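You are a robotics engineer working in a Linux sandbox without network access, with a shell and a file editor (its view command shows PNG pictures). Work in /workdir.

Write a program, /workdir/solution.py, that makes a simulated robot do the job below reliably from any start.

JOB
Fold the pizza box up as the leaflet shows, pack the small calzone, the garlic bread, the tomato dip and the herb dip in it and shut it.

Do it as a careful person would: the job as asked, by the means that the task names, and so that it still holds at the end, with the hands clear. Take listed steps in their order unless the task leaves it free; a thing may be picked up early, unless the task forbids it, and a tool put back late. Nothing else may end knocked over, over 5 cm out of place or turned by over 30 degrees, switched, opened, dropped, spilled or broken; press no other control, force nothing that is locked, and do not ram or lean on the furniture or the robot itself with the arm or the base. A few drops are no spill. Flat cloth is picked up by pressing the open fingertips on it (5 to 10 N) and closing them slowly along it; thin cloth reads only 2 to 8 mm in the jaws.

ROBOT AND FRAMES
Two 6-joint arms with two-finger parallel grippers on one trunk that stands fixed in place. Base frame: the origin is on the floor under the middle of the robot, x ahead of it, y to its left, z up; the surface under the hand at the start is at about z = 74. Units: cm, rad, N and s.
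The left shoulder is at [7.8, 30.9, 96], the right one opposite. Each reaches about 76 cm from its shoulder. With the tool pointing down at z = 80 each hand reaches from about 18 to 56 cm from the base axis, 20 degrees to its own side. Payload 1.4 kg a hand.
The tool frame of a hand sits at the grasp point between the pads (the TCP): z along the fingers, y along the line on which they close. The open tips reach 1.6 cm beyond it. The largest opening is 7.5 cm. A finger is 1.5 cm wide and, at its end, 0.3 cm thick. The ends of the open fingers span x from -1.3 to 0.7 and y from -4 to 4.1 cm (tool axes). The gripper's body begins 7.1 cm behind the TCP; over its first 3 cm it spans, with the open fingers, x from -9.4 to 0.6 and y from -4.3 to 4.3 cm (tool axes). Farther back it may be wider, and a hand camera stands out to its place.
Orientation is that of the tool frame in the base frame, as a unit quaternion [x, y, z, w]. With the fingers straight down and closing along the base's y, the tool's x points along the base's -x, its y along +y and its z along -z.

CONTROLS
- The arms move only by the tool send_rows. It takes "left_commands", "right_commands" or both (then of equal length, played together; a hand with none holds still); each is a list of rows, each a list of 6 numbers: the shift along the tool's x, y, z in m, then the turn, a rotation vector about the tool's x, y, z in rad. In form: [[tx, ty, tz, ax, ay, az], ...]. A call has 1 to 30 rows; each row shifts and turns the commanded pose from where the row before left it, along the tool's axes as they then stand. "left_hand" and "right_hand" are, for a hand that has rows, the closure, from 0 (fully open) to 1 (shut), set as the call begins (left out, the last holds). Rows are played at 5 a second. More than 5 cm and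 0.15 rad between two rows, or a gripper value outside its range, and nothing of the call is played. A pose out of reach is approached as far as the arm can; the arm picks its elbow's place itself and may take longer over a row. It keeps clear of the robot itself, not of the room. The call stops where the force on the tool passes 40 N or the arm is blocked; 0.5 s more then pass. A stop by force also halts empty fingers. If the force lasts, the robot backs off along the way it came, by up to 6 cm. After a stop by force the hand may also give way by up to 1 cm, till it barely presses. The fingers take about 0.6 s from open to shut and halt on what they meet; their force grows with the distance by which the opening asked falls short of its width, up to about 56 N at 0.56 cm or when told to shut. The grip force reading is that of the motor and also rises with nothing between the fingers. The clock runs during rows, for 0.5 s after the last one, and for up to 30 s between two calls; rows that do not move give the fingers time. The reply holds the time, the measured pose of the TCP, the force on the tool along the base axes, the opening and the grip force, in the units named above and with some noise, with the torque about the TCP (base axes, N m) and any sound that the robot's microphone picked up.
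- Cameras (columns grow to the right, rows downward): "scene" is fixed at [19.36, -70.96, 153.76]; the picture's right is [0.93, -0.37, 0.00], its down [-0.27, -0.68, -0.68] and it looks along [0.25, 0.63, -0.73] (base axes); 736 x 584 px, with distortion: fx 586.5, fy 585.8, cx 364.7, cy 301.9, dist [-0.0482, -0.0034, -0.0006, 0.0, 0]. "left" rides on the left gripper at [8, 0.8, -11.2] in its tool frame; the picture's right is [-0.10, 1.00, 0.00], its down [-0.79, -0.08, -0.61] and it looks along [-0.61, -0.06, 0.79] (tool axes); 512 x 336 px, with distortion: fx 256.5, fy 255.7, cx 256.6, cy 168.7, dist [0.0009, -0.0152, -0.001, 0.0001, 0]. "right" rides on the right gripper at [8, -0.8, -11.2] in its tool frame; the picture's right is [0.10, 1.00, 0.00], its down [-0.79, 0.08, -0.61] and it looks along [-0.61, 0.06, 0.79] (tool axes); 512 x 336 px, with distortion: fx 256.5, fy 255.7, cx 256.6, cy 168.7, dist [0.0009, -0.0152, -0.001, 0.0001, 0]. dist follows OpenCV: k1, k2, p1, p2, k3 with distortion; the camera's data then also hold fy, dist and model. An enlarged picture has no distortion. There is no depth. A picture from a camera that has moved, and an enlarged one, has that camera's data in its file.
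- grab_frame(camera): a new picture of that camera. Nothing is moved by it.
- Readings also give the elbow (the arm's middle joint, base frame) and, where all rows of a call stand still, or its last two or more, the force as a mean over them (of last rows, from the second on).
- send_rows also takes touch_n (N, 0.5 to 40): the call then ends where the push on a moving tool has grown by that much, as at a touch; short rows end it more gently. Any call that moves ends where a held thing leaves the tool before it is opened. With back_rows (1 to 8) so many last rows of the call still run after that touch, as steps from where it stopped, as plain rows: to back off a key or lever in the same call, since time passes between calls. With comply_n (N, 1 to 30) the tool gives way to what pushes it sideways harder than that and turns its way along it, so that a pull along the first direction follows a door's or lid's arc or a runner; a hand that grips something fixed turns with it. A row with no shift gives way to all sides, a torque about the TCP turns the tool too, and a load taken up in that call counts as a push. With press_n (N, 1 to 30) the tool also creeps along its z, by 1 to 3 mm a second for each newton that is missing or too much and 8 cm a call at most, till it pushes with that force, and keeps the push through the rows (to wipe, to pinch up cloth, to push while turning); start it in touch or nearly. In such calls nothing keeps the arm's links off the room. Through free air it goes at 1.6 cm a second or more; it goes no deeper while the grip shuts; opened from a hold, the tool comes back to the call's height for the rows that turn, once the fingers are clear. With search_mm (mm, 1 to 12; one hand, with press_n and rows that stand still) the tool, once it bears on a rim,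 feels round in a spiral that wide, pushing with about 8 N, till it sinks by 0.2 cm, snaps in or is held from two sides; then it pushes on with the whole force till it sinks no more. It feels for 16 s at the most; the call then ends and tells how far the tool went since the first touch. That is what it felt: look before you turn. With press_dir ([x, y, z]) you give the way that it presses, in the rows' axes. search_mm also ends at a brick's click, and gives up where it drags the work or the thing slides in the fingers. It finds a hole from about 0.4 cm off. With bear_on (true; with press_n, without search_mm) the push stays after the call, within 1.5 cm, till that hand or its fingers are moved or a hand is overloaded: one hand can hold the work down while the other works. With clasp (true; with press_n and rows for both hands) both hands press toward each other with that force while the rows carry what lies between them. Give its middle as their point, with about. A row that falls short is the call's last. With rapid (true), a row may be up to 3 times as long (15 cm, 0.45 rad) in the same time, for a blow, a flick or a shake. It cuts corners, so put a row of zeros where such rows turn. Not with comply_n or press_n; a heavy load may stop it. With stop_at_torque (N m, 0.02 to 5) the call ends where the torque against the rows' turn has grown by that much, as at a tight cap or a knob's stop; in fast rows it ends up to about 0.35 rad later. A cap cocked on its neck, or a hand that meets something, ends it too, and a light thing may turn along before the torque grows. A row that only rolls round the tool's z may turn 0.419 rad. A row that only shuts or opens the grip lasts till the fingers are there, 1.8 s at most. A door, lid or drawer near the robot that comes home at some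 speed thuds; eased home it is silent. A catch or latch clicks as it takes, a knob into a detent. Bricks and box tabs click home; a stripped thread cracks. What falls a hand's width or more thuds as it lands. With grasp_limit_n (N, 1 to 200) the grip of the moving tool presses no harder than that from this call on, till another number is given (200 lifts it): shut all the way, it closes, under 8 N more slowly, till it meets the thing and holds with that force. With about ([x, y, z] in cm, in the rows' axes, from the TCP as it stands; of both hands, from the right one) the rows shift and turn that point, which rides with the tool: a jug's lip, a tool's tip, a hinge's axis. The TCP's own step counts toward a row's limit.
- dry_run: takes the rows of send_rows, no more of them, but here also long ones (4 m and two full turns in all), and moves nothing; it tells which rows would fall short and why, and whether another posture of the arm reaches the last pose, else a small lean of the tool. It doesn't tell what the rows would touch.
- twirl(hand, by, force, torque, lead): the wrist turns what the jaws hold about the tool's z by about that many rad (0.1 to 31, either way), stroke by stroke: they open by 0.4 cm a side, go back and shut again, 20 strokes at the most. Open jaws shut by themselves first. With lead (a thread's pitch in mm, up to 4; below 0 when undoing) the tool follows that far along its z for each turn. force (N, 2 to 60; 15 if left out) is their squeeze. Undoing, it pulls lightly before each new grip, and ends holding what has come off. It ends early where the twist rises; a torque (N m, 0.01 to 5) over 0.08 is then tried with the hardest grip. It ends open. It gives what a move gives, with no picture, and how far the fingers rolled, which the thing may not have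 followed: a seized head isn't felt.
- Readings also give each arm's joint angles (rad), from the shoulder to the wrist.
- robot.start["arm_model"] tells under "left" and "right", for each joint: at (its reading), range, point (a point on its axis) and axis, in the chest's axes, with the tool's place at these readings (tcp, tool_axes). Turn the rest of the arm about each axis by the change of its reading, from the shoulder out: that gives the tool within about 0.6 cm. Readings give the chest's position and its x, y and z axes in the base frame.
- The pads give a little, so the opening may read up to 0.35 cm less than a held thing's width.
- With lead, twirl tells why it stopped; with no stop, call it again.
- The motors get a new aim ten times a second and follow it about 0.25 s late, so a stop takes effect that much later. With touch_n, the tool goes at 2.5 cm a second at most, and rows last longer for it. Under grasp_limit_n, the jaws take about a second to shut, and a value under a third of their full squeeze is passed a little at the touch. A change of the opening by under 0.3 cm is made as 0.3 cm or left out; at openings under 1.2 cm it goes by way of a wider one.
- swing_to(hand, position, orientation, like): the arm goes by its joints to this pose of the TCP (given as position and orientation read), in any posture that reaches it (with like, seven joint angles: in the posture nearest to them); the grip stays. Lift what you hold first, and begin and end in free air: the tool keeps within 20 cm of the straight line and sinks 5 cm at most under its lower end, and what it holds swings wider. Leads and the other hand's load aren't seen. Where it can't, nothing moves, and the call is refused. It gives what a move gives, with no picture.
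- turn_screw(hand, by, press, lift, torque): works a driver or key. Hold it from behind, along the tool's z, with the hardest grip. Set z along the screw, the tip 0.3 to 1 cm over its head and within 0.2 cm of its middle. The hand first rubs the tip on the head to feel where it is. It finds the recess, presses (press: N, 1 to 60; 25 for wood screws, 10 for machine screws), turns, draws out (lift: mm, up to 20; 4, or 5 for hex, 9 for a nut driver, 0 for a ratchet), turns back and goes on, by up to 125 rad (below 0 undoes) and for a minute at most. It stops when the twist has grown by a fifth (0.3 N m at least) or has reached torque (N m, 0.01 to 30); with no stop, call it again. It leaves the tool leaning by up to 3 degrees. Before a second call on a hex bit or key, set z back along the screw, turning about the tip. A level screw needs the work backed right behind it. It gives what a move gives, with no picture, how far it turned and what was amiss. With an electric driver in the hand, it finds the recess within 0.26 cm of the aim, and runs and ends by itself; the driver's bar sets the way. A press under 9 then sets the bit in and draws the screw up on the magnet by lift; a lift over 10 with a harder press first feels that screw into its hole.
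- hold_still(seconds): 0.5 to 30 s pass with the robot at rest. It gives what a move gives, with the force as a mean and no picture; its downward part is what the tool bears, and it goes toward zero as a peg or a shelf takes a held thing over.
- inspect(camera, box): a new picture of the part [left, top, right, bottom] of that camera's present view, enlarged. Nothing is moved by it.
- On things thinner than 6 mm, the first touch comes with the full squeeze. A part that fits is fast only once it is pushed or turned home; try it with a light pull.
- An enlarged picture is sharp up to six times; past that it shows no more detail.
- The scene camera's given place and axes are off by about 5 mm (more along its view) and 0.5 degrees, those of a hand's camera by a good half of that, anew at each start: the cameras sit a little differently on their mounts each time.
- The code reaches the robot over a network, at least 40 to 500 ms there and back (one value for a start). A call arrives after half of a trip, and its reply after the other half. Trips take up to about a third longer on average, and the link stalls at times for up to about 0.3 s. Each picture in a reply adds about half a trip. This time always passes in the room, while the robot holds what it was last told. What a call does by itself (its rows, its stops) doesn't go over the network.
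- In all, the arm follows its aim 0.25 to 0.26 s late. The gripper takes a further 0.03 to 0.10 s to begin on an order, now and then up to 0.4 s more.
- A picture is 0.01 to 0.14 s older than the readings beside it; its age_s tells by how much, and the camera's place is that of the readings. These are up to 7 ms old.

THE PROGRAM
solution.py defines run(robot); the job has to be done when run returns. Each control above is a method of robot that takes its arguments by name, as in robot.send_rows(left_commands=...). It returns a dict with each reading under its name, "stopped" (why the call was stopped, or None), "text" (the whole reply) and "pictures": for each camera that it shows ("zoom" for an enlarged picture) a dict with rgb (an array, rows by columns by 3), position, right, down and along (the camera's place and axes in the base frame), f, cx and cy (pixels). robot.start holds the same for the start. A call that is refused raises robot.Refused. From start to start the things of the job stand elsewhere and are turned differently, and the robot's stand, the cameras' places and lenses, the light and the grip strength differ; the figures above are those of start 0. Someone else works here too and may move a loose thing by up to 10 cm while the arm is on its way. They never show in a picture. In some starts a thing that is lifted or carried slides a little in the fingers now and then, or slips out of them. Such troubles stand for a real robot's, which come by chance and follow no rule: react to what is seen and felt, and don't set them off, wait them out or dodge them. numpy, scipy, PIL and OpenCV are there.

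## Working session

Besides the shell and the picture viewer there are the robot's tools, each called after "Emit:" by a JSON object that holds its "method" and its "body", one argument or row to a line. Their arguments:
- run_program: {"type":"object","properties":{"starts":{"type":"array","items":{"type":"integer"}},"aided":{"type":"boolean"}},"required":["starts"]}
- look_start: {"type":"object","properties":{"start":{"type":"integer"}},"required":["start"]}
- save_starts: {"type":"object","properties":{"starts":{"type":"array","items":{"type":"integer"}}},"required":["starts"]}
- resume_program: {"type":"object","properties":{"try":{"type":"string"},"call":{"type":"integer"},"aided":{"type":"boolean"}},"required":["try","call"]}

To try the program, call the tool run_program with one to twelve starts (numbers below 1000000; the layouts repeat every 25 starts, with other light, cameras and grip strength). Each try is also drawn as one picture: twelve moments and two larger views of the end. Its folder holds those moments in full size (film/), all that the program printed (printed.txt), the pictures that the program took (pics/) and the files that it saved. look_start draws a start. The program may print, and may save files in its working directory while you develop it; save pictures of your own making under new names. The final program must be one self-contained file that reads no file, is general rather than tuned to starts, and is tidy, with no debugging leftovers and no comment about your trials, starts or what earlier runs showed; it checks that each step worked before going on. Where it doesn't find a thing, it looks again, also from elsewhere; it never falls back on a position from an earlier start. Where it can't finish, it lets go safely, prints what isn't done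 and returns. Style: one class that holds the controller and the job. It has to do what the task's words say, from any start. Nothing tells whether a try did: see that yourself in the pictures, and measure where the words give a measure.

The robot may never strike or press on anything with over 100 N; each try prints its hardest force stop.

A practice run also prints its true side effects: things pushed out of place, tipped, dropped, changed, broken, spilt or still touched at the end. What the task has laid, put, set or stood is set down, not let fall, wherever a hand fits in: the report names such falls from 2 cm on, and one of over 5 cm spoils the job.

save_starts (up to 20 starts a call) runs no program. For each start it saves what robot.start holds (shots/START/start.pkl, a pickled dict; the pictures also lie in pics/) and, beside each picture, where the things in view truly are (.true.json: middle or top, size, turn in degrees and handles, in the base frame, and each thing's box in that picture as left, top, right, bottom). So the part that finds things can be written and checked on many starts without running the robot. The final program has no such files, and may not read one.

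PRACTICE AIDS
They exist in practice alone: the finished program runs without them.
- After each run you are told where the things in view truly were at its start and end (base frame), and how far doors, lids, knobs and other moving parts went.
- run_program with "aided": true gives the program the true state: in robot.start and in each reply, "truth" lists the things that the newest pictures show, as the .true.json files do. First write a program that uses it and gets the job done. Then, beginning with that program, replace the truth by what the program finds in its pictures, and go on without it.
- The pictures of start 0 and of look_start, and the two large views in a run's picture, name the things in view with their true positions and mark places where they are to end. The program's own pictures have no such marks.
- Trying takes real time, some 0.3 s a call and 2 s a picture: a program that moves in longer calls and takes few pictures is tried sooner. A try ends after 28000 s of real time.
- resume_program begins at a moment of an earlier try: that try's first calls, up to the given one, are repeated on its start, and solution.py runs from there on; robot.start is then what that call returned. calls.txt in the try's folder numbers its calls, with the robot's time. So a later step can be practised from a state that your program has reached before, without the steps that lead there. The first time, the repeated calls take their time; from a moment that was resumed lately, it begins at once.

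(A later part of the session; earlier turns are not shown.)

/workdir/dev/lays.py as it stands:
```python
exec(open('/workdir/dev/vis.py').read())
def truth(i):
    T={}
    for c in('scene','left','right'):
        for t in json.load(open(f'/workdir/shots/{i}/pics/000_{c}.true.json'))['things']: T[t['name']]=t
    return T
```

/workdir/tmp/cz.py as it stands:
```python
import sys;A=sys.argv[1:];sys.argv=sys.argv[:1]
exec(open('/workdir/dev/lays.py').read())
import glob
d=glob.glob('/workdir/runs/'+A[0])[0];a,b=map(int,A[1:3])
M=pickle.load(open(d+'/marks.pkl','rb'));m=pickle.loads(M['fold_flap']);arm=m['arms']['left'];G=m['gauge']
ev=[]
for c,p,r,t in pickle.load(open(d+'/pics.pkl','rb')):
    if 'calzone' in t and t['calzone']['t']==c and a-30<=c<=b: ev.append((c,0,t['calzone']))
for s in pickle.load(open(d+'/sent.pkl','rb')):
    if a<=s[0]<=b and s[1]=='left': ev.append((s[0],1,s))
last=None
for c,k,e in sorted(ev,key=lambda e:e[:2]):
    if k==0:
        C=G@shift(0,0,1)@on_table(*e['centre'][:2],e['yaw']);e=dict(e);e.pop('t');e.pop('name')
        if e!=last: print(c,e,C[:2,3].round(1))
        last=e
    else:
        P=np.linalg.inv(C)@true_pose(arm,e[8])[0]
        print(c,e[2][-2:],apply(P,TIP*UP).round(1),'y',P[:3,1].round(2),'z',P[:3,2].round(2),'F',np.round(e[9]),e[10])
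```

```bash
cd /workdir && cat src/c_motion.py
```

```text
# ---------------------------------------------------------------- the controller and the job

ROBOT_BODY = [block(np.eye(4), (-10, -46, 83), (18.2, 46, 89.5)),
              block(np.eye(4), (-8, -8, 0), (8, 8, 84)),
              block(np.eye(4), (-8, -4, 88), (3, 4, 160))]
TABLE_TOP = block(np.eye(4), (-200, -200, 0), (200, 200, TABLE))
TOO_TIGHT = .75  # 0 is ample room or play, 1 is a touch or a joint at its end


def option(poses, width=0.0, cost=0.0, **notes):
    """One way for a hand to do a step."""
    return SimpleNamespace(poses=np.array(poses), width=width, cost=cost, **notes)


def tightness_cost(tightness):
    return 6 * np.maximum(tightness, 0) ** 2 + 30 * (tightness > TOO_TIGHT)


def crowding(a, b):
    """How tight it gets between two arms, over all their postures."""
    gaps = cdist(a.middle.reshape(-1, 3), b.middle.reshape(-1, 3))
    gaps = gaps.reshape(len(a.middle), -1, len(b.middle), len(b.radius)).min((0, 2))
    return 1 - (gaps - a.radius[:, None] - b.radius).min() / 4


def feasible(*plans):
    try:
        return all(plan() for plan in plans)
    except RuntimeError:
        return False


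class Job:
    def __init__(self, robot):
        self.robot = robot
        self.reading = robot.start
        self.cameras = {name: camera_of(picture) for name, picture in robot.start['pictures'].items()}
        self.arms = {}
        chest = np.array(robot.start['chest position'])
        for hand in HANDS:
            arm = self.arms[hand] = arm_from(robot.start['arm_model'][hand], chest)
            arm.goal = self.joints(hand)
            arm.command, arm.checks = read_pose(arm, arm.goal)[0], 12
            arm.camera = np.linalg.inv(arm.command) @ self.cameras[hand].pose
            arm.lead, arm.trim, arm.force, arm.width = np.zeros(6), np.zeros(6), np.zeros(3), OPEN
        self.casts = dict.fromkeys(self.cameras, 0)
        self.scene_flaw = np.eye(4)
        self.box = None
        self.folds = dict.fromkeys(CREASES, 0.0)
        self.things, self.places = {}, {}
        self.bare_table, self.table_edge = None, None
        self.front_hand, self.rear_hand, self.near, self.far = None, None, None, None
        self.holder, self.held_at = None, None
        self.clicks, self.pulls, self.board_drawn = 0, 0, 0
        self.random, self.variety = np.random.default_rng(0), 0

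    # ------------------------------------------------------------ moving

    def joints(self, hand):
        return np.array(self.reading[hand + '_joint angles'])[JOINTS]

    def pose(self, hand):
        return true_pose(self.arms[hand], self.joints(hand))[0]

    def tip(self, hand):
        return apply(self.pose(hand), TIP * UP)

    def goal(self, hand):
        return true_pose(self.arms[hand], self.arms[hand].goal)[0]

    def call(self, control, **arguments):
        reply = getattr(self.robot, control)(**arguments)
        if 'left_position' in reply:
            self.reading = reply
        self.clicks += str(reply.get('heard')).count('click')
        return reply

    def send(self, aims, **settings):
        """Sends the arms through these joint aims, with the fingers at their set widths."""
        count = np.arange(max(map(len, aims.values())))
        aims = {hand: rows.take(count, 0, mode='clip') for hand, rows in aims.items()}
        poses = {hand: np.concatenate([[arm.command], read_pose(
            arm, np.clip(aims[hand], arm.low + .003, arm.high - .003))])
            for hand, arm in self.arms.items() if hand in aims}
        steps = {hand: np.linalg.inv(p[:-1]) @ p[1:] for hand, p in poses.items()}
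        parts = np.max([np.maximum(np.linalg.norm(s[:, :3, 3], axis=1) / 4.9,
                                   np.linalg.norm(rotvec_of(s), axis=1) / .148)
                        for s in steps.values()], 0).astype(int) + 1
        rows = {hand: [np.r_[apply(spin(-w * k / n), step[:3, 3]) / 100, w] / n
                       for step, w, n in zip(s, rotvec_of(s), parts) for k in range(n)]
                for hand, s in steps.items()}
        for first in range(0, parts.sum(), 30):
            batch = {hand + '_commands': np.array(r[first:first + 30]).tolist()
                     for hand, r in rows.items()}
            if 'fall short' in self.call('dry_run', **batch)['text']:
                self.break_off(aims, 'a move is out of reach')
            grips = {hand + '_hand': 1 - self.arms[hand].width / OPEN for hand in aims}
            reply = self.call('send_rows', **batch, **grips, **settings)
            for hand, arm in self.arms.items():
                for row in rows.get(hand, [])[first:first + 30]:
                    arm.command = arm.command @ shift(100 * row[:3]) @ spin(row[3:])
            self.heed_stop(reply)
            slip = re.search(r'row (\d+).*left the tool', reply['stopped'] or '')
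            if slip:
                played = np.searchsorted(parts.cumsum(), first + int(slip[1]))
                return self.send({hand: aims[hand][played:] if hand in aims else self.staying(hand)
                                  for hand in HANDS}, **settings)
            if reply['stopped']:
                self.break_off(HANDS, 'a move was stopped')

    def wait(self, seconds):
        if self.heed_stop(self.call('hold_still', seconds=seconds)):
            self.break_off(HANDS, 'a hand was overloaded')

    def heed_stop(self, reply):
        """A stop makes the measured pose the commanded one."""
        for hand, arm in self.arms.items():
            if reply['stopped'] or hand + ' hand out of reach' in reply['text']:
                arm.command, arm.checks = read_pose(arm, self.joints(hand))[0], .3
        return reply['stopped']

    def break_off(self, hands, why):
        """After a move that was not played out, goes on from where the arms are."""
        for hand in hands:
            self.slacken(hand)
        raise RuntimeError(why)

    def slacken(self, hand):
        arm = self.arms[hand]
        arm.goal, arm.contact = self.joints(hand), TIP * UP
        arm.lead, arm.force = np.zeros(6), np.zeros(3)

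    def aims(self, hand, goals, forces):
        """Joint aims that lead the goals by the joints' friction and by the force to be given."""
        arm = self.arms[hand]
        if abs(goals[-1] - arm.goal).max() > .01:
            goals, forces = [*goals, goals[-1], goals[-1]], [*forces, forces[-1], forces[-1]]
        aims = []
        for goal, trailing in zip(goals, friction(arm, goals)):
            step, arm.goal = goal - arm.goal, goal
            arm.lead = np.clip(arm.lead + step / .002, -1, 1)
            arm.trim = arm.trim * np.exp(-abs(step) / .05) * (arm.trim * arm.lead > 0)
            aims.append(goal + arm.lead * trailing + arm.trim + DRAG * step)
        arm.force = forces[-1]
        return aims + strain(arm, goals, forces)

    def check_command(self, hand):
        """A stop shifts the commanded pose unreported; in free air the joints show where it lies."""
        arm, q = self.arms[hand], self.joints(hand)
        arm.checks = min(arm.checks + 1, 12)
        shown = read_pose(arm, q + .9 * arm.lead * friction(arm, q))[0]
        arm.command = nudge(arm.command, difference(arm.command, shown) / arm.checks)

    def staying(self, hand, rows=1):
        arm = self.arms[hand]
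        return self.aims(hand, [arm.goal] * rows, [arm.force] * rows)

    def course(self, hand, poses, force=None, width=None, pace=1.5):
        """Aims for straight lines through poses, pushing with one force or with one at each."""
        arm = self.arms[hand]
        poses = np.concatenate([[self.goal(hand)], np.reshape(poses, (-1, 4, 4))])
        forces = np.tile(arm.force, (len(poses), 1))
        if force is not None:
            forces[1:] = force
        if width is not None:
            arm.width = width
        way, pushes = [], []
        for k, step in enumerate(difference(poses[:-1], poses[1:])):
            change = forces[k + 1] - forces[k]
            size = max(np.linalg.norm(step * (1, 1, 1, 14, 14, 14)) / pace, abs(change).max() / 6)
            for share in np.linspace(0, 1, int(size) + 2)[1:]:
                way.append(nudge(poses[k], step * share))
                pushes.append(forces[k] + change * share)
        return self.aims(hand, solve_true(arm, way), pushes)

    def follow(self, hand, poses, force=None, width=None, pace=1.5):
        self.send({hand: self.course(hand, poses, force, width, pace)})

    def together(self, ways):
        """Moves both hands in step, each through its own row of poses."""
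        self.send({hand: self.aims(hand, solve_true(self.arms[hand], poses), np.zeros((len(poses), 3)))
                   for hand, poses in ways.items()})

    def push(self, hand, force):
        self.follow(hand, self.goal(hand), force)

    def grip(self, hand, width, rows=2, **settings):
        """Sets the opening and returns what it comes to."""
        self.arms[hand].width = width
        self.send({hand: self.staying(hand, rows)}, **settings)
        return self.reading[hand + '_grip_width']

    def pinch(self, hand, squeeze=200, rows=3):
        """Shuts the hand with at most that force, and returns the width of what it holds."""
        return self.grip(hand, 0, rows, grasp_limit_n=squeeze)

    def release(self, hand, width=OPEN):
        """Lets the arm go slack where it is, so that it does not jump, and opens the hand."""
        self.slacken(hand)
        self.grip(hand, self.arms[hand].width, rows=1)
        self.grip(hand, width, grasp_limit_n=200)

    def back_off(self, hand, distance):
        self.follow(hand, self.goal(hand) @ shift(0, 0, -distance), 0)

    def settle(self, hand, within=.15):
        """Works the joints that friction holds off their goals closer to them."""
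        arm = self.arms[hand]
        levers = jacobian(arm, arm.goal)[0, :3]
        for _ in range(4):
            miss = arm.goal - self.joints(hand)
            if not within < np.linalg.norm(levers @ miss) < 2.5:
                break
            matters = abs(miss) * np.linalg.norm(levers, axis=0).clip(10) > within / 2
            led = np.sign(miss) * arm.lead > .8
            arm.trim = arm.trim + matters * led * .9 * miss.clip(-.025, .025)
            arm.lead = np.where(matters & ~led, .85 * np.sign(miss), arm.lead)
            self.grip(hand, arm.width, rows=1)

    # ------------------------------------------------------------ planning

    def solids(self, without=(), box=None, **folds):
        """All that the arms have to keep clear of."""
        named = dict(self.things)
        if self.box is not None:
            poses = panel_poses(self.box if box is None else box, {**self.folds, **folds})
            for name, panel in PANELS.items():
                named[name] = block(poses[name], panel.corners.min(0) - CARD / 2 * UP,
                                    panel.corners.max(0) + CARD / 2 * UP)
        return [TABLE_TOP] + [solid for name, solid in named.items() if name not in without]

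    def gaps(self, hand, q, width, solids):
        """The arm's balls in some postures, their gaps to the solids, and the joints' play."""
        arm = self.arms[hand]
        body = balls(arm, q, width)
        gap = np.min([block_distance(solid, body.middle) for solid in solids], 0)
        for solid in ROBOT_BODY:
            gap[:, 5:] = np.minimum(gap[:, 5:], block_distance(solid, body.middle[:, 5:]))
        wrist = len(arm.balls)
        to_upper_arm = np.linalg.norm(body.middle[:, wrist:, None] - body.middle[:, None, :6:2], axis=3).min(2)
        gap[:, wrist:] = np.minimum(gap[:, wrist:], to_upper_arm - 6)
        return body, gap - body.radius, np.minimum(q - arm.low, arm.high - q).min(1)

    def rate(self, hand, options, solids, frame=np.eye(4)):
        """The options, given in a frame, that the hand can carry out: the cheapest first."""
        arm = self.arms[hand]

        def reach(poses, margin):
            q, spare = solve(arm, poses)
            q, spare = q.reshape(len(poses), -1, 6), spare.reshape(len(poses), -1).min(1)
            return q, spare, (spare > 8 * margin) & ((q > arm.low + margin) & (q < arm.high - margin)).all((1, 2))

        if not options:
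            return []
        poses = frame @ np.array([way.poses for way in options])
        q, _, fits = reach(poses, 0)
        if not fits.any():
            return []
        options, poses, q = list(itertools.compress(options, fits)), poses[fits], q[fits].reshape(-1, 6)
        body, gaps, play = self.gaps(hand, q, options[0].width, solids)
        tight = np.maximum((1 - gaps / body.room)[:, ~body.at_tip].max(1), 1 - play / .4)
        q, spare, fits = reach(poses @ np.linalg.inv(true_pose(arm, q)).reshape(poses.shape) @ poses, .06)
        tight = np.maximum(tight.reshape(len(poses), -1).max(1), .8 - spare / 5)
        rated = []
        for k, middle in enumerate(np.split(body.middle, len(poses))):
            if fits[k] and tight[k] <= TOO_TIGHT:
                way = SimpleNamespace(**vars(options[k]), hand=hand, q=q[k])
                way.poses = poses[k]
                way.cost += tightness_cost(tight[k]) + self.variety * self.random.random()
                way.body = SimpleNamespace(middle=middle, radius=body.radius)
                rated.append(way)
        return sorted(rated, key=lambda way: way.cost)

    @staticmethod
    def best_beside(ways, body):
        """The best of the rated ways, and its cost, with the other arm where body says."""
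        cost, best = np.inf, None
        for way in ways:
            if way.cost >= cost:
                break
            total = way.cost + tightness_cost(crowding(way.body, body))
            if total < cost:
                cost, best = total, way
        return cost, best

    def best(self, hand, options, without=(), alone=False, frame=None):
        """The best of the options, given in the frame of the box, beside the other arm or alone."""
        ways = self.rate(hand, options, self.solids(without), self.box if frame is None else frame)
        cost, way = self.best_beside(ways, self.claim(OTHER[hand], alone))
        if cost > 25:
            raise RuntimeError('the %s hand cannot get at its work' % hand)
        way.cost = cost
        return way

    @staticmethod
    def best_chain(stages, body):
        """One rated pose from each stage, beside the other arm's body: the cost and the poses."""
        if not all(stages):
            return np.inf, None
        costs, chains, last = np.zeros(1), [[]], None
        for ways in stages:
            q = np.array([way.q[0] for way in ways])
            moves = np.zeros((1, len(q))) if last is None else cdist(last, q, 'sqeuclidean')
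            own = [way.cost + tightness_cost(crowding(way.body, body)) for way in ways]
            total = costs[:, None] + 2 * moves + 4 * moves ** 2 + own
            chains = [chains[k] + [way.poses[0]] for k, way in zip(total.argmin(0), ways)]
            costs, last = total.min(0), q
        return costs.min() / len(stages), np.array(chains[costs.argmin()])

    def body(self, hand):
        arm = self.arms[hand]
        return balls(arm, solve(arm, self.pose(hand))[0], self.reading[hand + '_grip_width'])

    def claim(self, hand, resting=False):
        arm = self.arms[hand]
        return claimed(arm, self.rest_pose(hand) if resting else self.goal(hand), arm.force, arm.width)

    def travel(self, hand, pose, width=None, without=()):
        """Takes the hand to a pose on a way that keeps clear of everything."""
        arm = self.arms[hand]
        widest = max(arm.width, width or 0)
        solids, other = self.solids(without), self.claim(OTHER[hand])

        def tightness(q):
            body, gaps, play = self.gaps(hand, q, widest, solids)
            between = [cdist(body.middle.reshape(-1, 3), middle) - other.radius for middle in other.middle]
            gaps = np.minimum(gaps, np.min(between, (0, 2)).reshape(gaps.shape) - body.radius)
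            return 1 - np.minimum(gaps.min(1) / 4, play / .3)

        def line(a, b, step):
            return np.linspace(a, b, int(abs(b - a).max() / step) + 2)[1:]

        if arm.force.any():
            self.push(hand, 0)
        ends = np.array([self.goal(hand), pose])
        aside = vec(3, arm.point[0, 1] / 3, 1)
        lifted = [shift(offset) @ ends for offset in (0 * UP, 4 * UP, 9 * UP, 15 * UP, aside)]
        nodes = solve(arm, np.concatenate(lifted + [[self.rest_pose(hand)]]))[0]
        nodes[2:] = nodes[2:].clip(arm.low + .25, arm.high - .25)
        at_ends = tightness(nodes[:2])
        for spread, allowed in ((.2, .3), (.35, .55), (.5, .8)):
            seeds = nodes[self.random.integers(0, 11, (2, 60))]
            share = self.random.random((60, 1))
            extra = seeds[0] * share + seeds[1] * (1 - share) + self.random.normal(0, spread, (60, 6))
            nodes = np.vstack([nodes, extra[tightness(extra) < allowed]])
            weighted = nodes * (2, 2, 1.5, 1, 1, .5)
            lengths = cdist(weighted, weighted) + .05
            for _ in range(150):
                distance, before = dijkstra(lengths, indices=1, return_predecessors=True)
                if np.isinf(distance[0]):
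                    break
                k, goals = 0, []
                while k != 1:
                    q = line(nodes[k], nodes[before[k]], .015)
                    near_end = (at_ends + .05 - cdist(q, nodes[:2])).max(1)
                    if np.any(tightness(q) > np.maximum(allowed, near_end)):
                        lengths[k, before[k]] = lengths[before[k], k] = np.inf
                        break
                    goals.extend(line(nodes[k], nodes[before[k]], .11))
                    k = before[k]
                else:
                    arm.width = arm.width if width is None else width
                    goals = solve_true(arm, read_pose(arm, goals))
                    self.send({hand: self.aims(hand, goals, np.zeros((len(goals), 3)))})
                    return self.check_command(hand)
        raise RuntimeError('the %s hand finds no way' % hand)

    def rest_pose(self, hand):
        y = self.arms[hand].point[0, 1]
        return shift(29, 1.25 * y, TABLE + 19) @ turn(UP, -35 * np.sign(y)) @ finger_pose(0, lean=-10)

    def rest(self, hand):
        if np.linalg.norm(difference(self.goal(hand), self.rest_pose(hand))) > 1:
            self.travel(hand, self.rest_pose(hand))
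```

View /workdir/runs/077_start110/film.png

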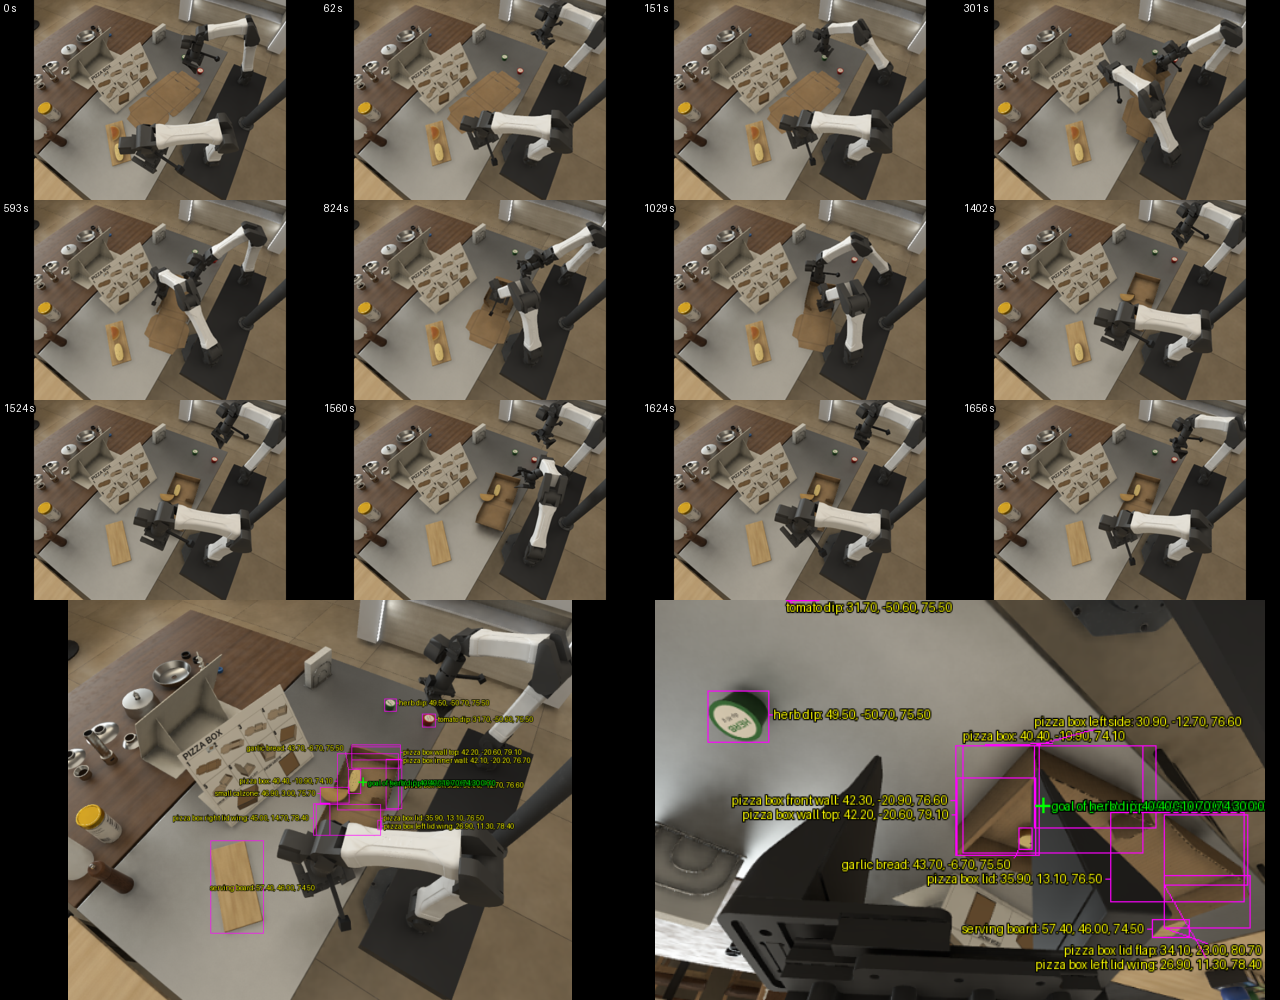

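```bash
cd /workdir && export OMP_NUM_THREADS=1; python3 tmp/cz.py 077_start110 1160 1178 | cut -c1-220; echo; python3 tmp/cz.py 077_start109 1452 1470 | cut -c1-220; tail -5 runs/077_start110/printed.txt | cut -c1-300
```

```text
1139 {'centre': [61.8, 41.9, 76.5], 'size': [10.4, 5.4, 3.0], 'yaw': 139.0, 'tilt': 0, 'foot_top_z': [75.0, 78.0]} [61.3 42.5]
1161 ['settle', 'grip'] [-0.2 -0.   1.5] y [ 0.01 -0.99  0.17] z [-0.4  -0.16 -0.9 ] F [ 3.  1. -1.] 7.5
1163 ['close_on', 'follow'] [-0.2 -0.1  0.8] y [ 0.01 -0.98  0.18] z [-0.41 -0.16 -0.9 ] F [-3. -0.  3.] 6.29
1165 ['push', 'follow'] [-0.2 -0.   0.6] y [ 0.01 -0.98  0.17] z [-0.4  -0.16 -0.9 ] F [-0.  0.  5.] 6.29
1167 ['push', 'follow'] [-0.2 -0.1  0.8] y [ 0.01 -0.98  0.18] z [-0.41 -0.16 -0.9 ] F [0. 1. 3.] 6.29
1169 ['close_on', 'grip'] [-0.1  0.1  0.7] y [ 0.01 -0.99  0.17] z [-0.4  -0.16 -0.9 ] F [-1.  0.  1.] 4.59
1171 ['close_on', 'grip'] [-0.1  0.1  0.7] y [ 0.01 -0.99  0.17] z [-0.4  -0.16 -0.9 ] F [-1. -0.  2.] 4.59
1173 ['move_item', 'follow'] [-0.1 -0.1  2.6] y [ 0.01 -0.99  0.17] z [-0.4  -0.16 -0.9 ] F [ 1.  0. -2.] 4.59
1177 ['send', 'send'] [-14.3  56.2   7.3] y [-0.72 -0.69  0.07] z [-0.26  0.17 -0.95] F [-2.  4.  0.] 3.47
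1177 ['move_item', 'follow'] [-14.3  56.2   7.3] y [-0.72 -0.69  0.07] z [-0.26  0.17 -0.95] F [-2.  4.  0.] 3.47

1422 {'centre': [61.6, 43.5, 76.5], 'size': [10.4, 5.4, 3.0], 'yaw': -100.0, 'tilt': 0, 'foot_top_z': [75.0, 78.0]} [62.5 41.9]
1453 ['push', 'follow'] [-0.9  0.1  0.5] y [-0.32 -0.95  0.08] z [-0.63  0.15 -0.76] F [-1. -0.  8.] 6.29
1455 ['push', 'follow'] [-1.1  0.2  0.7] y [-0.31 -0.95  0.07] z [-0.63  0.15 -0.76] F [-2. -0.  7.] 6.29
1457 ['close_on', 'grip'] [-0.9  0.2  0.6] y [-0.32 -0.95  0.07] z [-0.63  0.15 -0.76] F [ 4. -1.  3.] 5.13
1459 ['close_on', 'grip'] [-0.9  0.2  0.6] y [-0.32 -0.95  0.07] z [-0.63  0.15 -0.76] F [3. 0. 2.] 5.13
1461 ['move_item', 'follow'] [-0.8  0.   2.2] y [-0.32 -0.94  0.08] z [-0.62  0.15 -0.77] F [-1.  1. -2.] 5.13
1463 ['settle', 'grip'] [-0.9  0.2  2.6] y [-0.32 -0.94  0.07] z [-0.62  0.15 -0.77] F [ 2. -0. -1.] 5.13
1469 ['send', 'send'] [ 55.2 -16.2   6.9] y [0.05 1.   0.06] z [ 0.56  0.02 -0.83] F [ 2. -1. -0.] 3.31
1469 ['move_item', 'follow'] [ 55.2 -16.2   6.9] y [0.05 1.   0.06] z [ 0.56  0.02 -0.83] F [ 2. -1. -0.] 3.31
Could not pack the calzone: the calzone is not found.
Could not pack the calzone: the calzone is not found.
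Could not pack the calzone: the calzone is not found.
```

```bash
cd /workdir && cat src/d_looking.py; grep -h "left the tool" runs/0[67]*/log.txt | wc -l
```

```text
    # ------------------------------------------------------------ looking

    def camera_pose(self, hand, q, given):
        arm = self.arms[hand]
        return true_pose(arm, q) @ arm.mount @ np.linalg.inv(read_pose(arm, q)) @ given

    def view(self, camera, around=None):
        """A new picture, enlarged around some points if these are given."""
        if around is None:
            picture = self.call('grab_frame', camera=camera)['pictures'][camera]
        else:
            pixels, size = project(self.cameras[camera], around), vec(*self.cameras[camera].size[::-1])
            part = np.r_[(pixels.min(0) - 20).clip(0, size - 60), (pixels.max(0) + 20).clip(60, size)]
            picture = self.call('inspect', camera=camera, box=part.astype(int).tolist())['pictures']['zoom']
        view = camera_of(picture)
        view.camera, view.given = camera, view.pose
        if camera in HANDS:
            view.q = self.joints(camera)
            view.pose = self.camera_pose(camera, view.q, view.given)[0]
            view.doubt = np.repeat([.08, .004], 3) * (1 + np.linalg.norm(self.arms[camera].force) / 3)
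        else:
            view.pose = self.scene_flaw @ view.given
            view.doubt = np.repeat([.15, .0005], 3)
        view.tones = tones_of(picture) - self.casts[camera]
        view.open = open_parts(view, [self.body(hand) for hand in HANDS])
        return view

    def state(self):
        return np.r_[self.box[:2, 3], yaw_of(self.box), list(self.folds.values())]

    def lid_angle(self):
        return self.folds['back'] + self.folds['lid']

    def corners(self, names=PANELS, box=None, **folds):
        poses = panel_poses(self.box if box is None else box, {**self.folds, **folds})
        return np.vstack([apply(poses[name], PANELS[name].corners) for name in names])

    def vantages(self, hand, targets, distances, count):
        """Rated poses from which the hand's camera faces one of the targets."""
        def draw():
            pose = turn(UP, self.random.uniform(0, 360)) @ finger_pose(0, *self.random.uniform((-45, -40), (45, 50)))
            sighted = apply(pose, EYE + self.random.uniform(*distances) * SIGHT)
            return option([shift(targets[self.random.integers(len(targets))] - sighted) @ pose], OPEN)

        solids = [(pose, half + 2) for pose, half in self.solids(['unseen things'])] + self.solids()
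        other, ways = self.claim(OTHER[hand]), []
        for _ in range(12):
            if len(ways) < count:
                ways += [way for way in self.rate(hand, [draw() for _ in range(150)], solids)
                         if way.cost < .3 and crowding(way.body, other) < 0]
        for way in ways:
            way.view = SimpleNamespace(**vars(self.cameras[hand]))
            way.view.pose = way.poses[0] @ self.arms[hand].camera
            way.view.open = open_parts(way.view, [way.body, self.body(OTHER[hand])])
        if not ways:
            raise RuntimeError('the %s hand finds no place to look from' % hand)
        return ways

    def overview(self, turns):
        """Pictures of the table from both hands, turned inward by some angles, and from the scene camera."""
        views = []
        for inward in turns:
            for hand in HANDS:
                rest = shift(0, 0, 8) @ self.rest_pose(hand)
                self.travel(hand, turn(UP, -inward * np.sign(rest[1, 3]), rest[:3, 3]) @ rest, OPEN)
            views += [self.view(camera) for camera in self.cameras]
        return views

    def survey(self):
        """Finds the flat blank and the leaflet, with the cameras as the robot reckons them."""
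        self.things = {'leaflet': block(on_table(0, 0), (55, -80, 0), (99, 80, 30)),
                       'unseen things': block(on_table(0, 0), (0, -99, 0), (99, 99, 4))}
        views = []
        for turns in ((-35, 25), (-5, 50)):
            views += self.overview(turns)
            for camera in self.cameras:
                own = [view for view in views if view.camera == camera]
                tones = np.vstack([from_above(view, GRID[50:90, 40:-40]).reshape(-1, 3) for view in own])
                tones = tones[tones[:, 0] > np.nanmedian(tones[:, 0]) - .3]
                cast = np.float32(np.percentile(tones, 20, axis=0) * (0, 1, 1) - GREY)
                self.casts[camera] += cast
                for view in own:
                    view.tones -= cast
                    view.doubt = np.repeat([1, .045] if camera in HANDS else [.6, .009], 3)
            blank = find_blank(views)
            for view, step in zip(views, blank.cameras):
                view.pose, view.doubt = nudge(view.pose, step), view.doubt / 4
            leaflet = find_leaflet(views)
            if blank.match > .55 and leaflet.match > .4:
                break
        else:
            raise RuntimeError('the flat box and its leaflet are not found')
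        self.box = on_table(*blank.state[:3])
        self.things['leaflet'] = block(on_table(*leaflet.state) @ LEAFLET_LEAN, (-.3, -21.5, -10), (18, 21.5, 30))
        return views

    def telling_poses(self, hand, count):
        """Poses from which pictures of the blank tell most about the arm's flaws."""
        arm = self.arms[hand]
        ways = self.vantages(hand, apply(self.box, np.outer(range(-12, 33, 4), EY)), (22, 38), 70)
        q, cameras = np.vstack([way.q for way in ways]), []
        for shares in np.eye(len(FLAWS) + 1, len(FLAWS)):
            set_flaws(arm, shares)
            cameras.append(true_pose(arm, q) @ arm.mount @ arm.camera)
        gains = []
        for way, slopes in zip(ways, np.stack([difference(cameras[-1], c) for c in cameras[:-1]], -1)):
            edges = in_sight(way.view, box_edges(self.state(), way.view.pose[:3, 3]))
            firmness = edges.camera_slopes.T * edges.weight * edges.bare @ edges.camera_slopes + np.eye(6) / 99
            gains.append(slopes.T @ np.linalg.solve(4 * np.linalg.inv(firmness) + PLAY, slopes))
        known, chosen = np.eye(len(FLAWS)), []
        for _ in range(count):
            k = np.argmax(np.linalg.slogdet(known + gains)[1] - [way.cost / 4 for way in ways])
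            known = known + gains.pop(k)
            chosen.append(ways.pop(k))
        return chosen

    def fit_flaws(self, views):
        """Fits the flaws of both arms and the place of the blank to pictures from the hands."""
        shares = np.zeros(2 * len(FLAWS))
        for doubt in (1, .6, .6):
            state, measured = self.state(), {hand: [] for hand in HANDS}
            for view in views:
                view.pose = self.camera_pose(view.camera, view.q, view.given)[0]
                view.doubt = doubt * np.repeat([1.3, .05], 3)
                fit = align([view], box_edges, state, np.full(len(state), .001), 60)
                if fit.match > .55:
                    weights = np.linalg.inv(np.linalg.cholesky(fit.variance[-6:, -6:] + PLAY))
                    seen = np.linalg.inv(self.box) @ nudge(view.pose, fit.cameras[0])
                    measured[view.camera].append((view.q, view.given, seen, weights))
            if min(map(len, measured.values())) < 8:
                return False

            def misses(guess):
                rows = []
                for hand, own in zip(HANDS, np.split(guess[3:], 2)):
                    set_flaws(self.arms[hand], own)
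                    q, given, seen, weights = map(np.array, zip(*measured[hand]))
                    miss = difference(self.camera_pose(hand, q, given), on_table(*guess[:3]) @ seen)
                    rows.extend(np.einsum('nij,nj->ni', weights, miss))
                return np.concatenate(rows + [guess[3:]])

            best = least_squares(misses, np.r_[state[:3], shares], loss='soft_l1', f_scale=2, ftol=1e-3).x
            left_over = misses(best)[:-len(shares)].reshape(-1, 6)
            self.box, shares = on_table(*best[:3]), best[3:]
            self.P('flaws', best[:3], np.linalg.norm(shares).round(1), np.linalg.norm(left_over, axis=1).round().astype(int))
        return np.mean(np.linalg.norm(left_over, axis=1) < 5) > .85

    def calibrate(self):
        """Learns from pictures of the flat blank where the hands and the cameras really are."""
        for _ in range(2):
            views = self.survey()
            for hand in HANDS:
                ways = self.telling_poses(hand, 10)
                while ways:
                    ways.sort(key=lambda way: -abs(way.q - self.arms[hand].goal).max())
                    with contextlib.suppress(RuntimeError):
                        self.travel(hand, ways.pop().poses[0])
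                        views.append(self.view(hand))
                self.rest(hand)
            if self.fit_flaws([view for view in views if view.camera in HANDS]):
                break
        else:
            raise RuntimeError('the pictures of the flat box do not agree')
        scene = self.view('scene', self.corners())
        scene.doubt = np.repeat([.9, .012], 3)
        fit = align([scene], box_edges, self.state(), np.full(len(self.state()), .001), 60)
        self.scene_flaw = nudge(scene.pose, fit.cameras[0]) @ np.linalg.inv(scene.given)
        self.P('scene', fit.match, fit.cameras[0] * (1, 1, 1, 57, 57, 57))
        self.rear_hand, self.front_hand = self.near, self.far = HANDS if self.box[1, 1] > 0 else HANDS[::-1]
        self.bare_table, self.table_edge = find_table([view for view in views if view.camera in HANDS])

    def look(self, hand, *names):
        """Takes a free hand over the box, and measures where that stands and how it is folded."""
        wanted = np.r_[[True] * 3, np.isin(CREASES, names)]
        spread = np.r_[np.r_[.3, .3, 1, np.full(len(CREASES), 9)][wanted], np.repeat([.08, .004], 3)]

        def merit(way):
            edges = in_sight(way.view, box_edges(self.state(), way.view.pose[:3, 3]))
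            slopes = np.c_[edges.slopes[:, wanted], edges.camera_slopes] * spread
            firmness = slopes.T * edges.weight * (.1 + .3 * edges.bare) @ slopes + np.eye(len(spread))
            left = np.diag(np.linalg.inv(firmness))[:-6]
            return -np.log(left).sum() - way.cost / 2 - abs(way.q - self.arms[hand].goal).max()

        views = []
        for searches, enough in ((1, .56), (15, .5), (80, .4)):
            with contextlib.suppress(RuntimeError):
                ways = self.vantages(hand, [self.corners(names or ['base']).mean(0)], (22 + len(views), 34 + len(views)), 25)
                self.travel(hand, max(ways, key=merit).poses[0], OPEN)
            views = views or [self.view(OTHER[hand]), self.view('scene', self.corners())]
            views.append(self.view(hand))
            fit = track_box(views, self.state(), names, searches)
            self.tracked(fit, names)
            if fit.match > enough:
                self.box = on_table(*fit.state[:3])
                for name, angle in zip(CREASES, fit.state[3:]):
                    if name in names or self.folds[name]:
                        self.folds[name] = angle
                return
        raise RuntimeError('the box does not look as it should')

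    def set_place(self, name, pose):
        size = {**ITEMS, 'board': BOARD}[name].size
        self.places[name], self.things[name] = pose, block(pose, size * (-.5, -.5, 0), size * (.5, .5, 1))

    def side_of(self, name):
        return HANDS[int(self.places[name][1, 3] < 0)]

    def search(self, names, turns=(-35,)):
        """Finds roughly where items lie, anywhere on the table."""
        views = self.overview(turns)
        for name in names:
            _, *place = find_item(views, ITEMS[name], table_grid((self.table_edge, -70), (80, 70), .3))
            self.set_place(name, on_table(*place))
        return views

    def locate(self, name, hand):
        """Finds an item exactly, from close above it; returns that view."""
        for turns in ((-45, 0), (-20, 30), ()):
            around = self.places[name][:3, 3]
            way = min(self.vantages(hand, [around], (24, 34), 30),
                      key=lambda way: way.cost / 2 + 8 * unit(around - way.view.pose[:3, 3])[2])
            self.travel(hand, way.poses[0], OPEN)
            view = self.view(hand)
            place = self.spot(name, view)
            if place is not None:
                self.set_place(name, place)
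                return view
            if turns:
                self.search([name], turns)
        raise RuntimeError('the %s is not found' % name)

    def spot(self, name, view):
        """Where a picture shows an item near its last place: in the box, on the board or on the table."""
        around = self.places[name][:2, 3]
        grid = table_grid(around - 16, around + 16, .16)
        _, *place = find_item([view], ITEMS[name], grid + .5 * UP)
        ring = apply(on_table(*place), oval(*ITEMS[name].size[:2] + 3))
        floor = float(merged(brownness(from_above(view, ring[None]))[0]) > .45)
        if abs(apply(np.linalg.inv(self.box), ring.mean(0))).max() < 10:
            floor = CARD
        score, *place = find_item([view], ITEMS[name], grid + floor * UP)
        self.P('spot', name, '%.2f' % score, vec(*place), floor)
        return shift(0, 0, floor) @ on_table(*place) if score > .4 else None

    def find_board(self, under, views):
        around = self.places[under][:2, 3]
        _, *place = find_item(views, BOARD, table_grid(around - 22, around + 22, .4))
        self.set_place('board', on_table(*place))
        self.P('board', vec(*place))

    def find_things(self):
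        views = self.search(ITEMS)
        self.find_board('calzone', views + [self.locate(name, self.side_of(name)) for name in ITEMS])
        self.things.pop('unseen things', None)
120
```

```bash
cd /workdir && cat > tmp/slips.py <<'E'
import glob,re,pickle
for d in sorted(glob.glob('/workdir/runs/0[67]*_start*')):
    try: L=open(d+'/log.txt').read().split('\n')
    except: continue
    n=d.split('/')[-1]
    if int(n[:3])<69 or n[:3] in('073','074'): continue
    out=[];cur=None
    for l in L:
        m=re.match(r'carry (\w+).*? ([\d.]+) [\d.]+ [\d.]+ \[',l)
        if m: cur='%s(%s)'%(m[1][0],m[2]);continue
        m=re.match(r' picked ([\d.]+) N.*w([\d.]+)',l)
        if m and cur: out.append('|%s %sN %s'%(cur,m[1],m[2]));continue
        m=re.match(r' set .*w([\d.]+)',l)
        if m and out: out.append('>'+m[1]);cur=None;continue
        m=re.match(r'!! (\d+) stopped in row (\d+).*left the tool',l)
        if m and cur: out.append('DROP@%s/%s'%(m[1],m[2]))
    s=' '.join(out)
    if 'DROP' in s: print(n,s)
E
python3 tmp/slips.py
```

```text
069_start37 |c(0.0) 3.3N 4.82 DROP@980/3 DROP@984/3 |c(0.0) 6.9N 4.55 >4.55 |g(0.4) 7.2N 3.65 >3.65 |t(0.0) 5.5N 4.62 >4.63 |h(5.9) 6.4N 4.32 >4.32
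069_start40 |h(0.2) 7.4N 4.58 >4.58 |c(4.9) 3.7N 4.74 DROP@1085/12 |c(1.7) 4.1N 4.78 >4.78 |g(1.4) 5.7N 3.70 >3.70 |t(2.8) 5.2N 4.61 >4.61 |h(0.9) 8.0N 4.54 >4.54
069_start46 |h(0.0) 5.0N 4.60 >4.60 |t(0.0) 7.2N 4.57 >4.57 |g(1.3) 5.6N 3.67 >3.67 DROP@1125/8 |c(8.7) 39.7N 0.00
069_start49 |t(0.0) 6.8N 4.53 >4.53 |h(0.3) 8.1N 4.46 >4.46 |c(5.3) 3.2N 4.53 DROP@1126/7 |c(4.2) 4.1N 4.74 >4.74 |g(0.3) 3.9N 3.88 >3.88 |t(0.0) 8.6N 4.43 >4.43 |h(0.0) 5.9N 4.53 >4.53
070_start71 |h(0.0) 5.0N 4.62 >4.62 |t(0.0) 4.8N 4.60 >4.60 |g(1.2) 5.3N 3.70 >3.70 |c(7.1) 4.5N 4.25 DROP@1167/7 |c(5.6) 4.2N 4.51 >4.58 |t(0.0) 4.9N 4.60 >4.60 |h(0.0) 7.3N 4.53 >4.53
072_start57 |h(0.4) 6.0N 4.62 >4.59 |c(0.5) 3.8N 4.80 DROP@1232/4 |c(0.1) 5.6N 4.56 >4.56 |g(0.0) 6.2N 3.69 >3.66 |t(0.0) 5.2N 4.59 >4.59 |h(0.5) 8.2N 4.53 >4.53
072_start69 |c(0.8) 5.4N 4.58 DROP@1035/7 |c(0.0) 3.8N 4.45 >4.36 |g(1.6) 5.3N 3.83 >3.83 |t(0.0) 6.2N 4.62 >4.60 |h(0.0) 4.9N 4.59 >4.59
072_start83 |h(0.0) 4.7N 4.60 >4.60 |c(4.0) 3.4N 4.68 DROP@1082/4 |c(4.1) 4.3N 4.56 >4.56 |g(2.0) 5.8N 3.71 >3.71 |t(4.1) 7.4N 4.52 >4.60 |h(0.0) 6.3N 4.49 >4.49
072_start84 |h(0.0) 7.1N 4.62 >4.62 |t(0.6) 5.3N 4.60 >4.60 |c(10.3) 4.1N 4.50 DROP@1221/8
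072_start96 |h(0.0) 8.6N 4.59 >4.59 |t(0.0) 8.1N 4.56 >4.58 |g(1.6) 7.2N 3.71 >3.71 DROP@1165/12 |c(8.7) 0.1N 0.00
075_start87 |c(0.0) 3.9N 4.86 >4.86 DROP@1561/8 |g(0.8) 7.2N 3.64 >3.64 |t(0.0) 7.7N 4.57 >4.54 |h(6.7) 7.6N 4.57 >4.57
075_start96 |h(0.0) 7.8N 4.56 >4.56 |t(0.0) 8.3N 4.55 >4.56 |g(0.9) 6.6N 3.74 >3.74 DROP@1423/9 |c(5.5) 3.3N 4.17 DROP@1435/7 DROP@1479/8 |c(4.6) 3.5N 4.36 >4.36 |t(0.0) 4.2N 4.63 >4.63 |h(0.0) 7.7N 4.58 >4.58
076_start90 |h(0.2) 5.9N 4.60 >4.58 DROP@1153/7 |c(4.7) 6.4N 4.55 >4.58 |g(0.8) 4.0N 3.77 >3.77 |t(2.9) 7.5N 4.55 >4.55 |h(0.4) 8.6N 4.55 >4.55
076_start91 |t(0.0) 5.5N 4.59 >4.59 DROP@1154/6 |c(6.3) 4.9N 4.56 >4.56 |g(2.2) 4.2N 3.75 >3.75 |t(0.4) 5.1N 4.62 >4.62 |h(2.1) 7.8N 4.53 >4.53
076_start93 DROP@1078/8 |c(0.0) 6.8N 3.90 |c(0.0) 4.3N 4.06 |c(0.0) 8.5N 3.84 |c(0.0) 5.6N 3.97 |c(0.1) 6.5N 3.94 |c(0.1) 4.8N 4.00 |c(0.2) 5.2N 3.97 |c(0.4) 7.0N 3.90 |c(0.7) 6.8N 3.90 |c(0.2) 8.2N 3.84 >3.84 |g(0.0) 5.1N 3.74 >3.74 |t(0.0) 5.2N 4.61 >4.61 |h(0.4) 7.9N 4.58 >4.58
077_start108 |h(0.0) 7.3N 4.57 >4.62 DROP@1118/7 |c(3.4) 5.7N 4.56 >4.56 |g(2.1) 5.2N 3.71 >3.71 |t(4.1) 8.5N 4.62 >4.62 |h(0.0) 6.0N 4.51 >4.45
077_start109 |h(0.0) 8.4N 4.58 >4.58 |t(0.6) 8.3N 4.52 >4.52 |g(2.0) 4.4N 4.03 >3.86 |c(20.0) 3.5N 5.13 DROP@1467/12
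077_start110 |h(0.1) 6.0N 4.50 >4.50 |t(0.0) 5.9N 4.50 >4.53 |c(1.7) 4.8N 4.59 DROP@1175/30 DROP@1275/8 |g(5.1) 5.4N 3.22 >3.22
077_start111 |t(0.4) 4.6N 4.57 >4.57 |h(0.0) 7.2N 4.54 >4.54 DROP@1115/6 |c(0.0) 5.6N 4.57 >4.57 |g(0.7) 3.8N 3.74 >3.74 |t(0.0) 7.1N 4.54 >4.54 |h(0.0) 7.9N 4.54 >4.54
077_start118 DROP@1020/7 |c(0.0) 6.8N 4.56 >4.56 DROP@1082/7 |g(0.0) 6.2N 3.65 >3.62 |t(0.0) 5.1N 4.58 >4.58 |h(0.4) 7.8N 4.54 >4.54
```

```bash
cd /workdir && sed -n '1168,1180p' runs/077_start110/calls.txt | cut -c1-330; sed -n '1459,1472p' runs/077_start109/calls.txt | cut -c1-330; cat dev/dev.py | head -120
```

```text
1168 1359.4 s dry_run
1169 1362.2 s send_rows
1170 1362.2 s dry_run
1171 1364.4 s send_rows
1172 1364.5 s dry_run
1173 1365.8 s send_rows
1174 1365.9 s dry_run
1175 1373.2 s send_rows
1176 1373.3 s dry_run
1177 1377.5 s send_rows
1178 1377.6 s dry_run
1179 1379.2 s send_rows
1180 1379.2 s dry_run
1459 1664.1 s send_rows
1460 1664.2 s dry_run
1461 1665.6 s send_rows
1462 1665.7 s dry_run
1463 1666.5 s send_rows
1464 1666.6 s dry_run
1465 1673.4 s send_rows
1466 1673.5 s dry_run
1467 1676.8 s send_rows
1468 1676.9 s dry_run
1469 1679.3 s send_rows
1470 1679.5 s dry_run
1471 1680.3 s send_rows
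1472 1680.4 s dry_run

import pickle, base64, time, traceback, zlib
np.set_printoptions(precision=2, suppress=True, linewidth=200)
TRUE_NAME = {'front wall': 'front', 'wall top': 'top', 'inner wall': 'inner', 'back wall': 'back', 'lid flap': 'flap',
             'left lid wing': 'left wing', 'right lid wing': 'right wing', 'small calzone': 'calzone'}
def short(n): return ''.join(w[0] for w in n.split()) if ' ' in n else n[:2]
SENT, VIEWS = [], {}
class Dev(Job):
    def __init__(s, robot):
        s.f = open('log.txt', 'w'); s.pics = []; s.truth = {}; s.marks = {}; s.calls = 0; s.shown = {}; s.done = []; s.gauge = None; s.tt = -1
        if STATE and robot.start['time_s'] > 1:
            states = [pickle.loads(zlib.decompress(base64.b64decode(x))) for x in STATE]
            s.__dict__.update(min(states, key=lambda d: abs(d['reading']['time_s'] - robot.start['time_s']) / 100 + sum(abs(np.subtract(d['reading'][h + '_position'], robot.start[h + '_position'])).sum() for h in HANDS))); s.robot = robot; s.shown = {}
        else:
            Job.__init__(s, robot); s.keys = set(robot.start); s.absorb(robot.start)
        s.t0 = time.time()
    def P(s, *a): print(*[' '.join(str(o).split()).replace('[ ', '[') for o in a], file=s.f, flush=True)
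    def absorb(s, r):
        for t in r.get('truth', []):
            n = t['name'].replace('pizza box ', ''); s.truth[TRUE_NAME.get(n, n)] = dict(t, t=s.calls)
        if 'truth' in r: s.tt = s.calls
    def call(s, control, **a):
        r = Job.call(s, control, **a); s.calls += 1; s.absorb(r)
        if r.get('pictures'): s.pics.append((s.calls, r['pictures'], {k: v for k, v in s.reading.items() if k not in ('pictures', 'truth', 'text')}, dict(s.truth)))
        if control != 'dry_run':
            for k in r:
                if k not in s.keys and not any(w in k for w in ('allow a turn', 'mean force', 'taken', 'times', 'so far', 'stopped in')): s.P('!!', s.calls, k, r[k])
            if r.get('stopped'): s.P('!!', s.calls, r['stopped'][:70])
        elif 'fall short' in r['text']: s.P('!! DRY', r['text'][:300])
        return r
    def mark(s, name):
        s.done.append(name)
        s.marks[name] = pickle.dumps({k: v for k, v in s.__dict__.items() if k not in ('f', 'pics', 'marks', 'robot')})
        s.P('== %s: call %d, %.0f s, real %.0f' % (name, s.calls, s.reading['time_s'], time.time() - s.t0))
    def note(s, tag, hand=None, pic=False):
        out = [tag]
        if pic and s.truth: s.call('grab_frame', camera=hand); out.append(s.calls)
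        if hand:
            B = np.linalg.inv(s.box); p = apply(B @ s.pose(hand), TIP * UP); g = apply(B @ s.goal(hand), TIP * UP)
            out += [hand[0], p.round(1), 'e', (p - g).round(1), 'F', (B[:3, :3] @ s.reading[hand + '_wrist_force']).astype(int), 'w%.2f' % s.reading[hand + '_grip_width']]
        for n, t in s.truth.items():
            if 'now' in t and abs(s.shown.get(n, 0) - t['now']) > 3: out.append('%s=%.0f' % (short(n), t['now'])); s.shown[n] = t['now']
        s.P(' ', *out)
    def tracked(s, fit, names):
        out = ['look', s.calls, '%.2f' % fit.match, fit.state[:3].round(1)]
        VIEWS[s.calls]['look'] = (s.state(), names, fit.state)
        if s.gauge is not None:
            T = s.gauge @ s.true_box(); e = fit.state[:3] - (*T[:2, 3], yaw_of(T)); e[2] = (e[2] + 180) % 360 - 180
            if abs(e / (.35, .35, 1.2)).max() > 1: out += ['ERR', e.round(1)]
        for n, a in zip(CREASES, fit.state[3:]):
            t = s.truth.get(n); t = t['now'] if t and t['t'] > s.calls - 4 else None
            if n in names or (t is not None and abs(t - a) > 6): out.append('%s=%.0f%s' % (short(n), a, '' if t is None else '(%.0f)' % t))
            if t is not None: s.shown[n] = t
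        if names or len(out) > 4 or fit.match < .6: s.P(*out)
    def send(s, aims, **k):
        Job.send(s, aims, **k)
        for h in aims: a = s.arms[h]; SENT.append((s.calls, h, [f.name for f in traceback.extract_stack()[-4:-1]], np.array(aims[h]), a.goal, a.lead, a.trim, a.force, s.joints(h), s.reading[h + '_wrist_force'], s.reading[h + '_grip_width']))
    def travel(s, hand, *a, **k):
        Job.travel(s, hand, *a, **k); e = 1000 * (s.joints(hand) - s.arms[hand].goal)
        if abs(e).max() > 70: s.P('travel miss', hand, e.round())
    def failed(s):
        tb = traceback.format_exc().split('\n'); s.P('FAIL', s.calls, *[l.split(' in ')[-1] + ':' + l.split('line ')[1].split(',')[0] for l in tb if 'File' in l][1:], tb[-2])
        if s.truth: s.call('grab_frame', camera='scene'); s.note('end')
    def stand_clear(s):
        s.failed(); Job.stand_clear(s)
    def true_box(s):
        t = s.truth; c = np.array(t['pizza box']['centre']); now = t['pizza box']['t']
        L = {'left side': (-9.65, 0), 'right side': (9.65, 0), 'front': (0, -10.18), 'back': (0, 10.17)}
        z = sum(complex(*(np.array(t[n]['pivot']) - c)[:2]) * complex(*v).conjugate() for n, v in L.items() if n in t and t[n]['t'] == now)
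        return on_table(c[0], c[1], np.degrees(np.angle(z + 100 * np.exp(1j * np.radians(t['pizza box']['yaw'])))))
    def calibrate(s):
        Job.calibrate(s)
        if s.truth: s.gauge = s.box @ np.linalg.inv(s.true_box())
    def view(s, *a, **k):
        v = Job.view(s, *a, **k); VIEWS[s.calls] = {k: x for k, x in vars(v).items() if k not in ('tones', 'open')}
        VIEWS[s.calls].update(open=np.packbits(v.open), cast=s.casts[v.camera] + np.float32(0)); v.call = s.calls
        return v
def run(robot):
    s = Dev(robot)
    try:
        for what, step, creases in s.steps():
            name = step.args[0].split()[0] if hasattr(step, 'args') else step.__name__
            if name not in s.done:
                if not s.attempt(what, step, creases): break
                s.mark(name)
            if name == LAST: break
    except Exception:
        s.failed(); s.P('CRASH')
    finally:
        for n, o in (('views', VIEWS), ('sent', SENT), ('marks', s.marks), ('pics', s.pics)): pickle.dump(o, open(n + '.pkl', 'wb'))
```

```bash
cd /workdir && sed -n '/^def balls/,/^def claimed/p' src/a_geom.py; cat dev/lays.py | head -40; grep -n "FINGER\|HAND_BALLS\|ROOM" src/a_geom.py | head
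```

```text
def balls(arm, q, width):
    """The arm as balls: their middles for each posture, their radii and the room each likes."""
    x, z, radius = FINGER_BALLS.T
    fingers = [np.c_[x, side * (width / 2 + .8 * radius), z, radius] for side in (1, -1)]
    hand = np.vstack([PALM_BALLS, *fingers, arm.load])
    middles = np.vstack([arm.balls[:, :3], apply(arm.tool, hand[:, :3])])
    moved = links(arm, q)[:, arm.ball_link + [5] * len(hand)]
    behind = np.r_[np.full(len(arm.balls), 99), TIP - hand[:, 2]]
    behind[len(behind) - len(arm.load):] = 99
    return SimpleNamespace(
        middle=np.einsum('nkij,kj->nki', moved[..., :3, :3], middles) + moved[..., :3, 3],
        radius=np.r_[arm.balls[:, 3], hand[:, 3]], room=(behind / 4).clip(.5, 3), at_tip=behind < TIP)


def claimed(arm, pose, force, width):
exec(open('/workdir/dev/vis.py').read())
def truth(i):
    T={}
    for c in('scene','left','right'):
        for t in json.load(open(f'/workdir/shots/{i}/pics/000_{c}.true.json'))['things']: T[t['name']]=t
    return T
107:FINGER_BALLS = vec(
251:    x, z, radius = FINGER_BALLS.T
289:UPRIGHT_FINGERS = [finger_pose(1.9 * UP, *angles) for angles in itertools.product(
```

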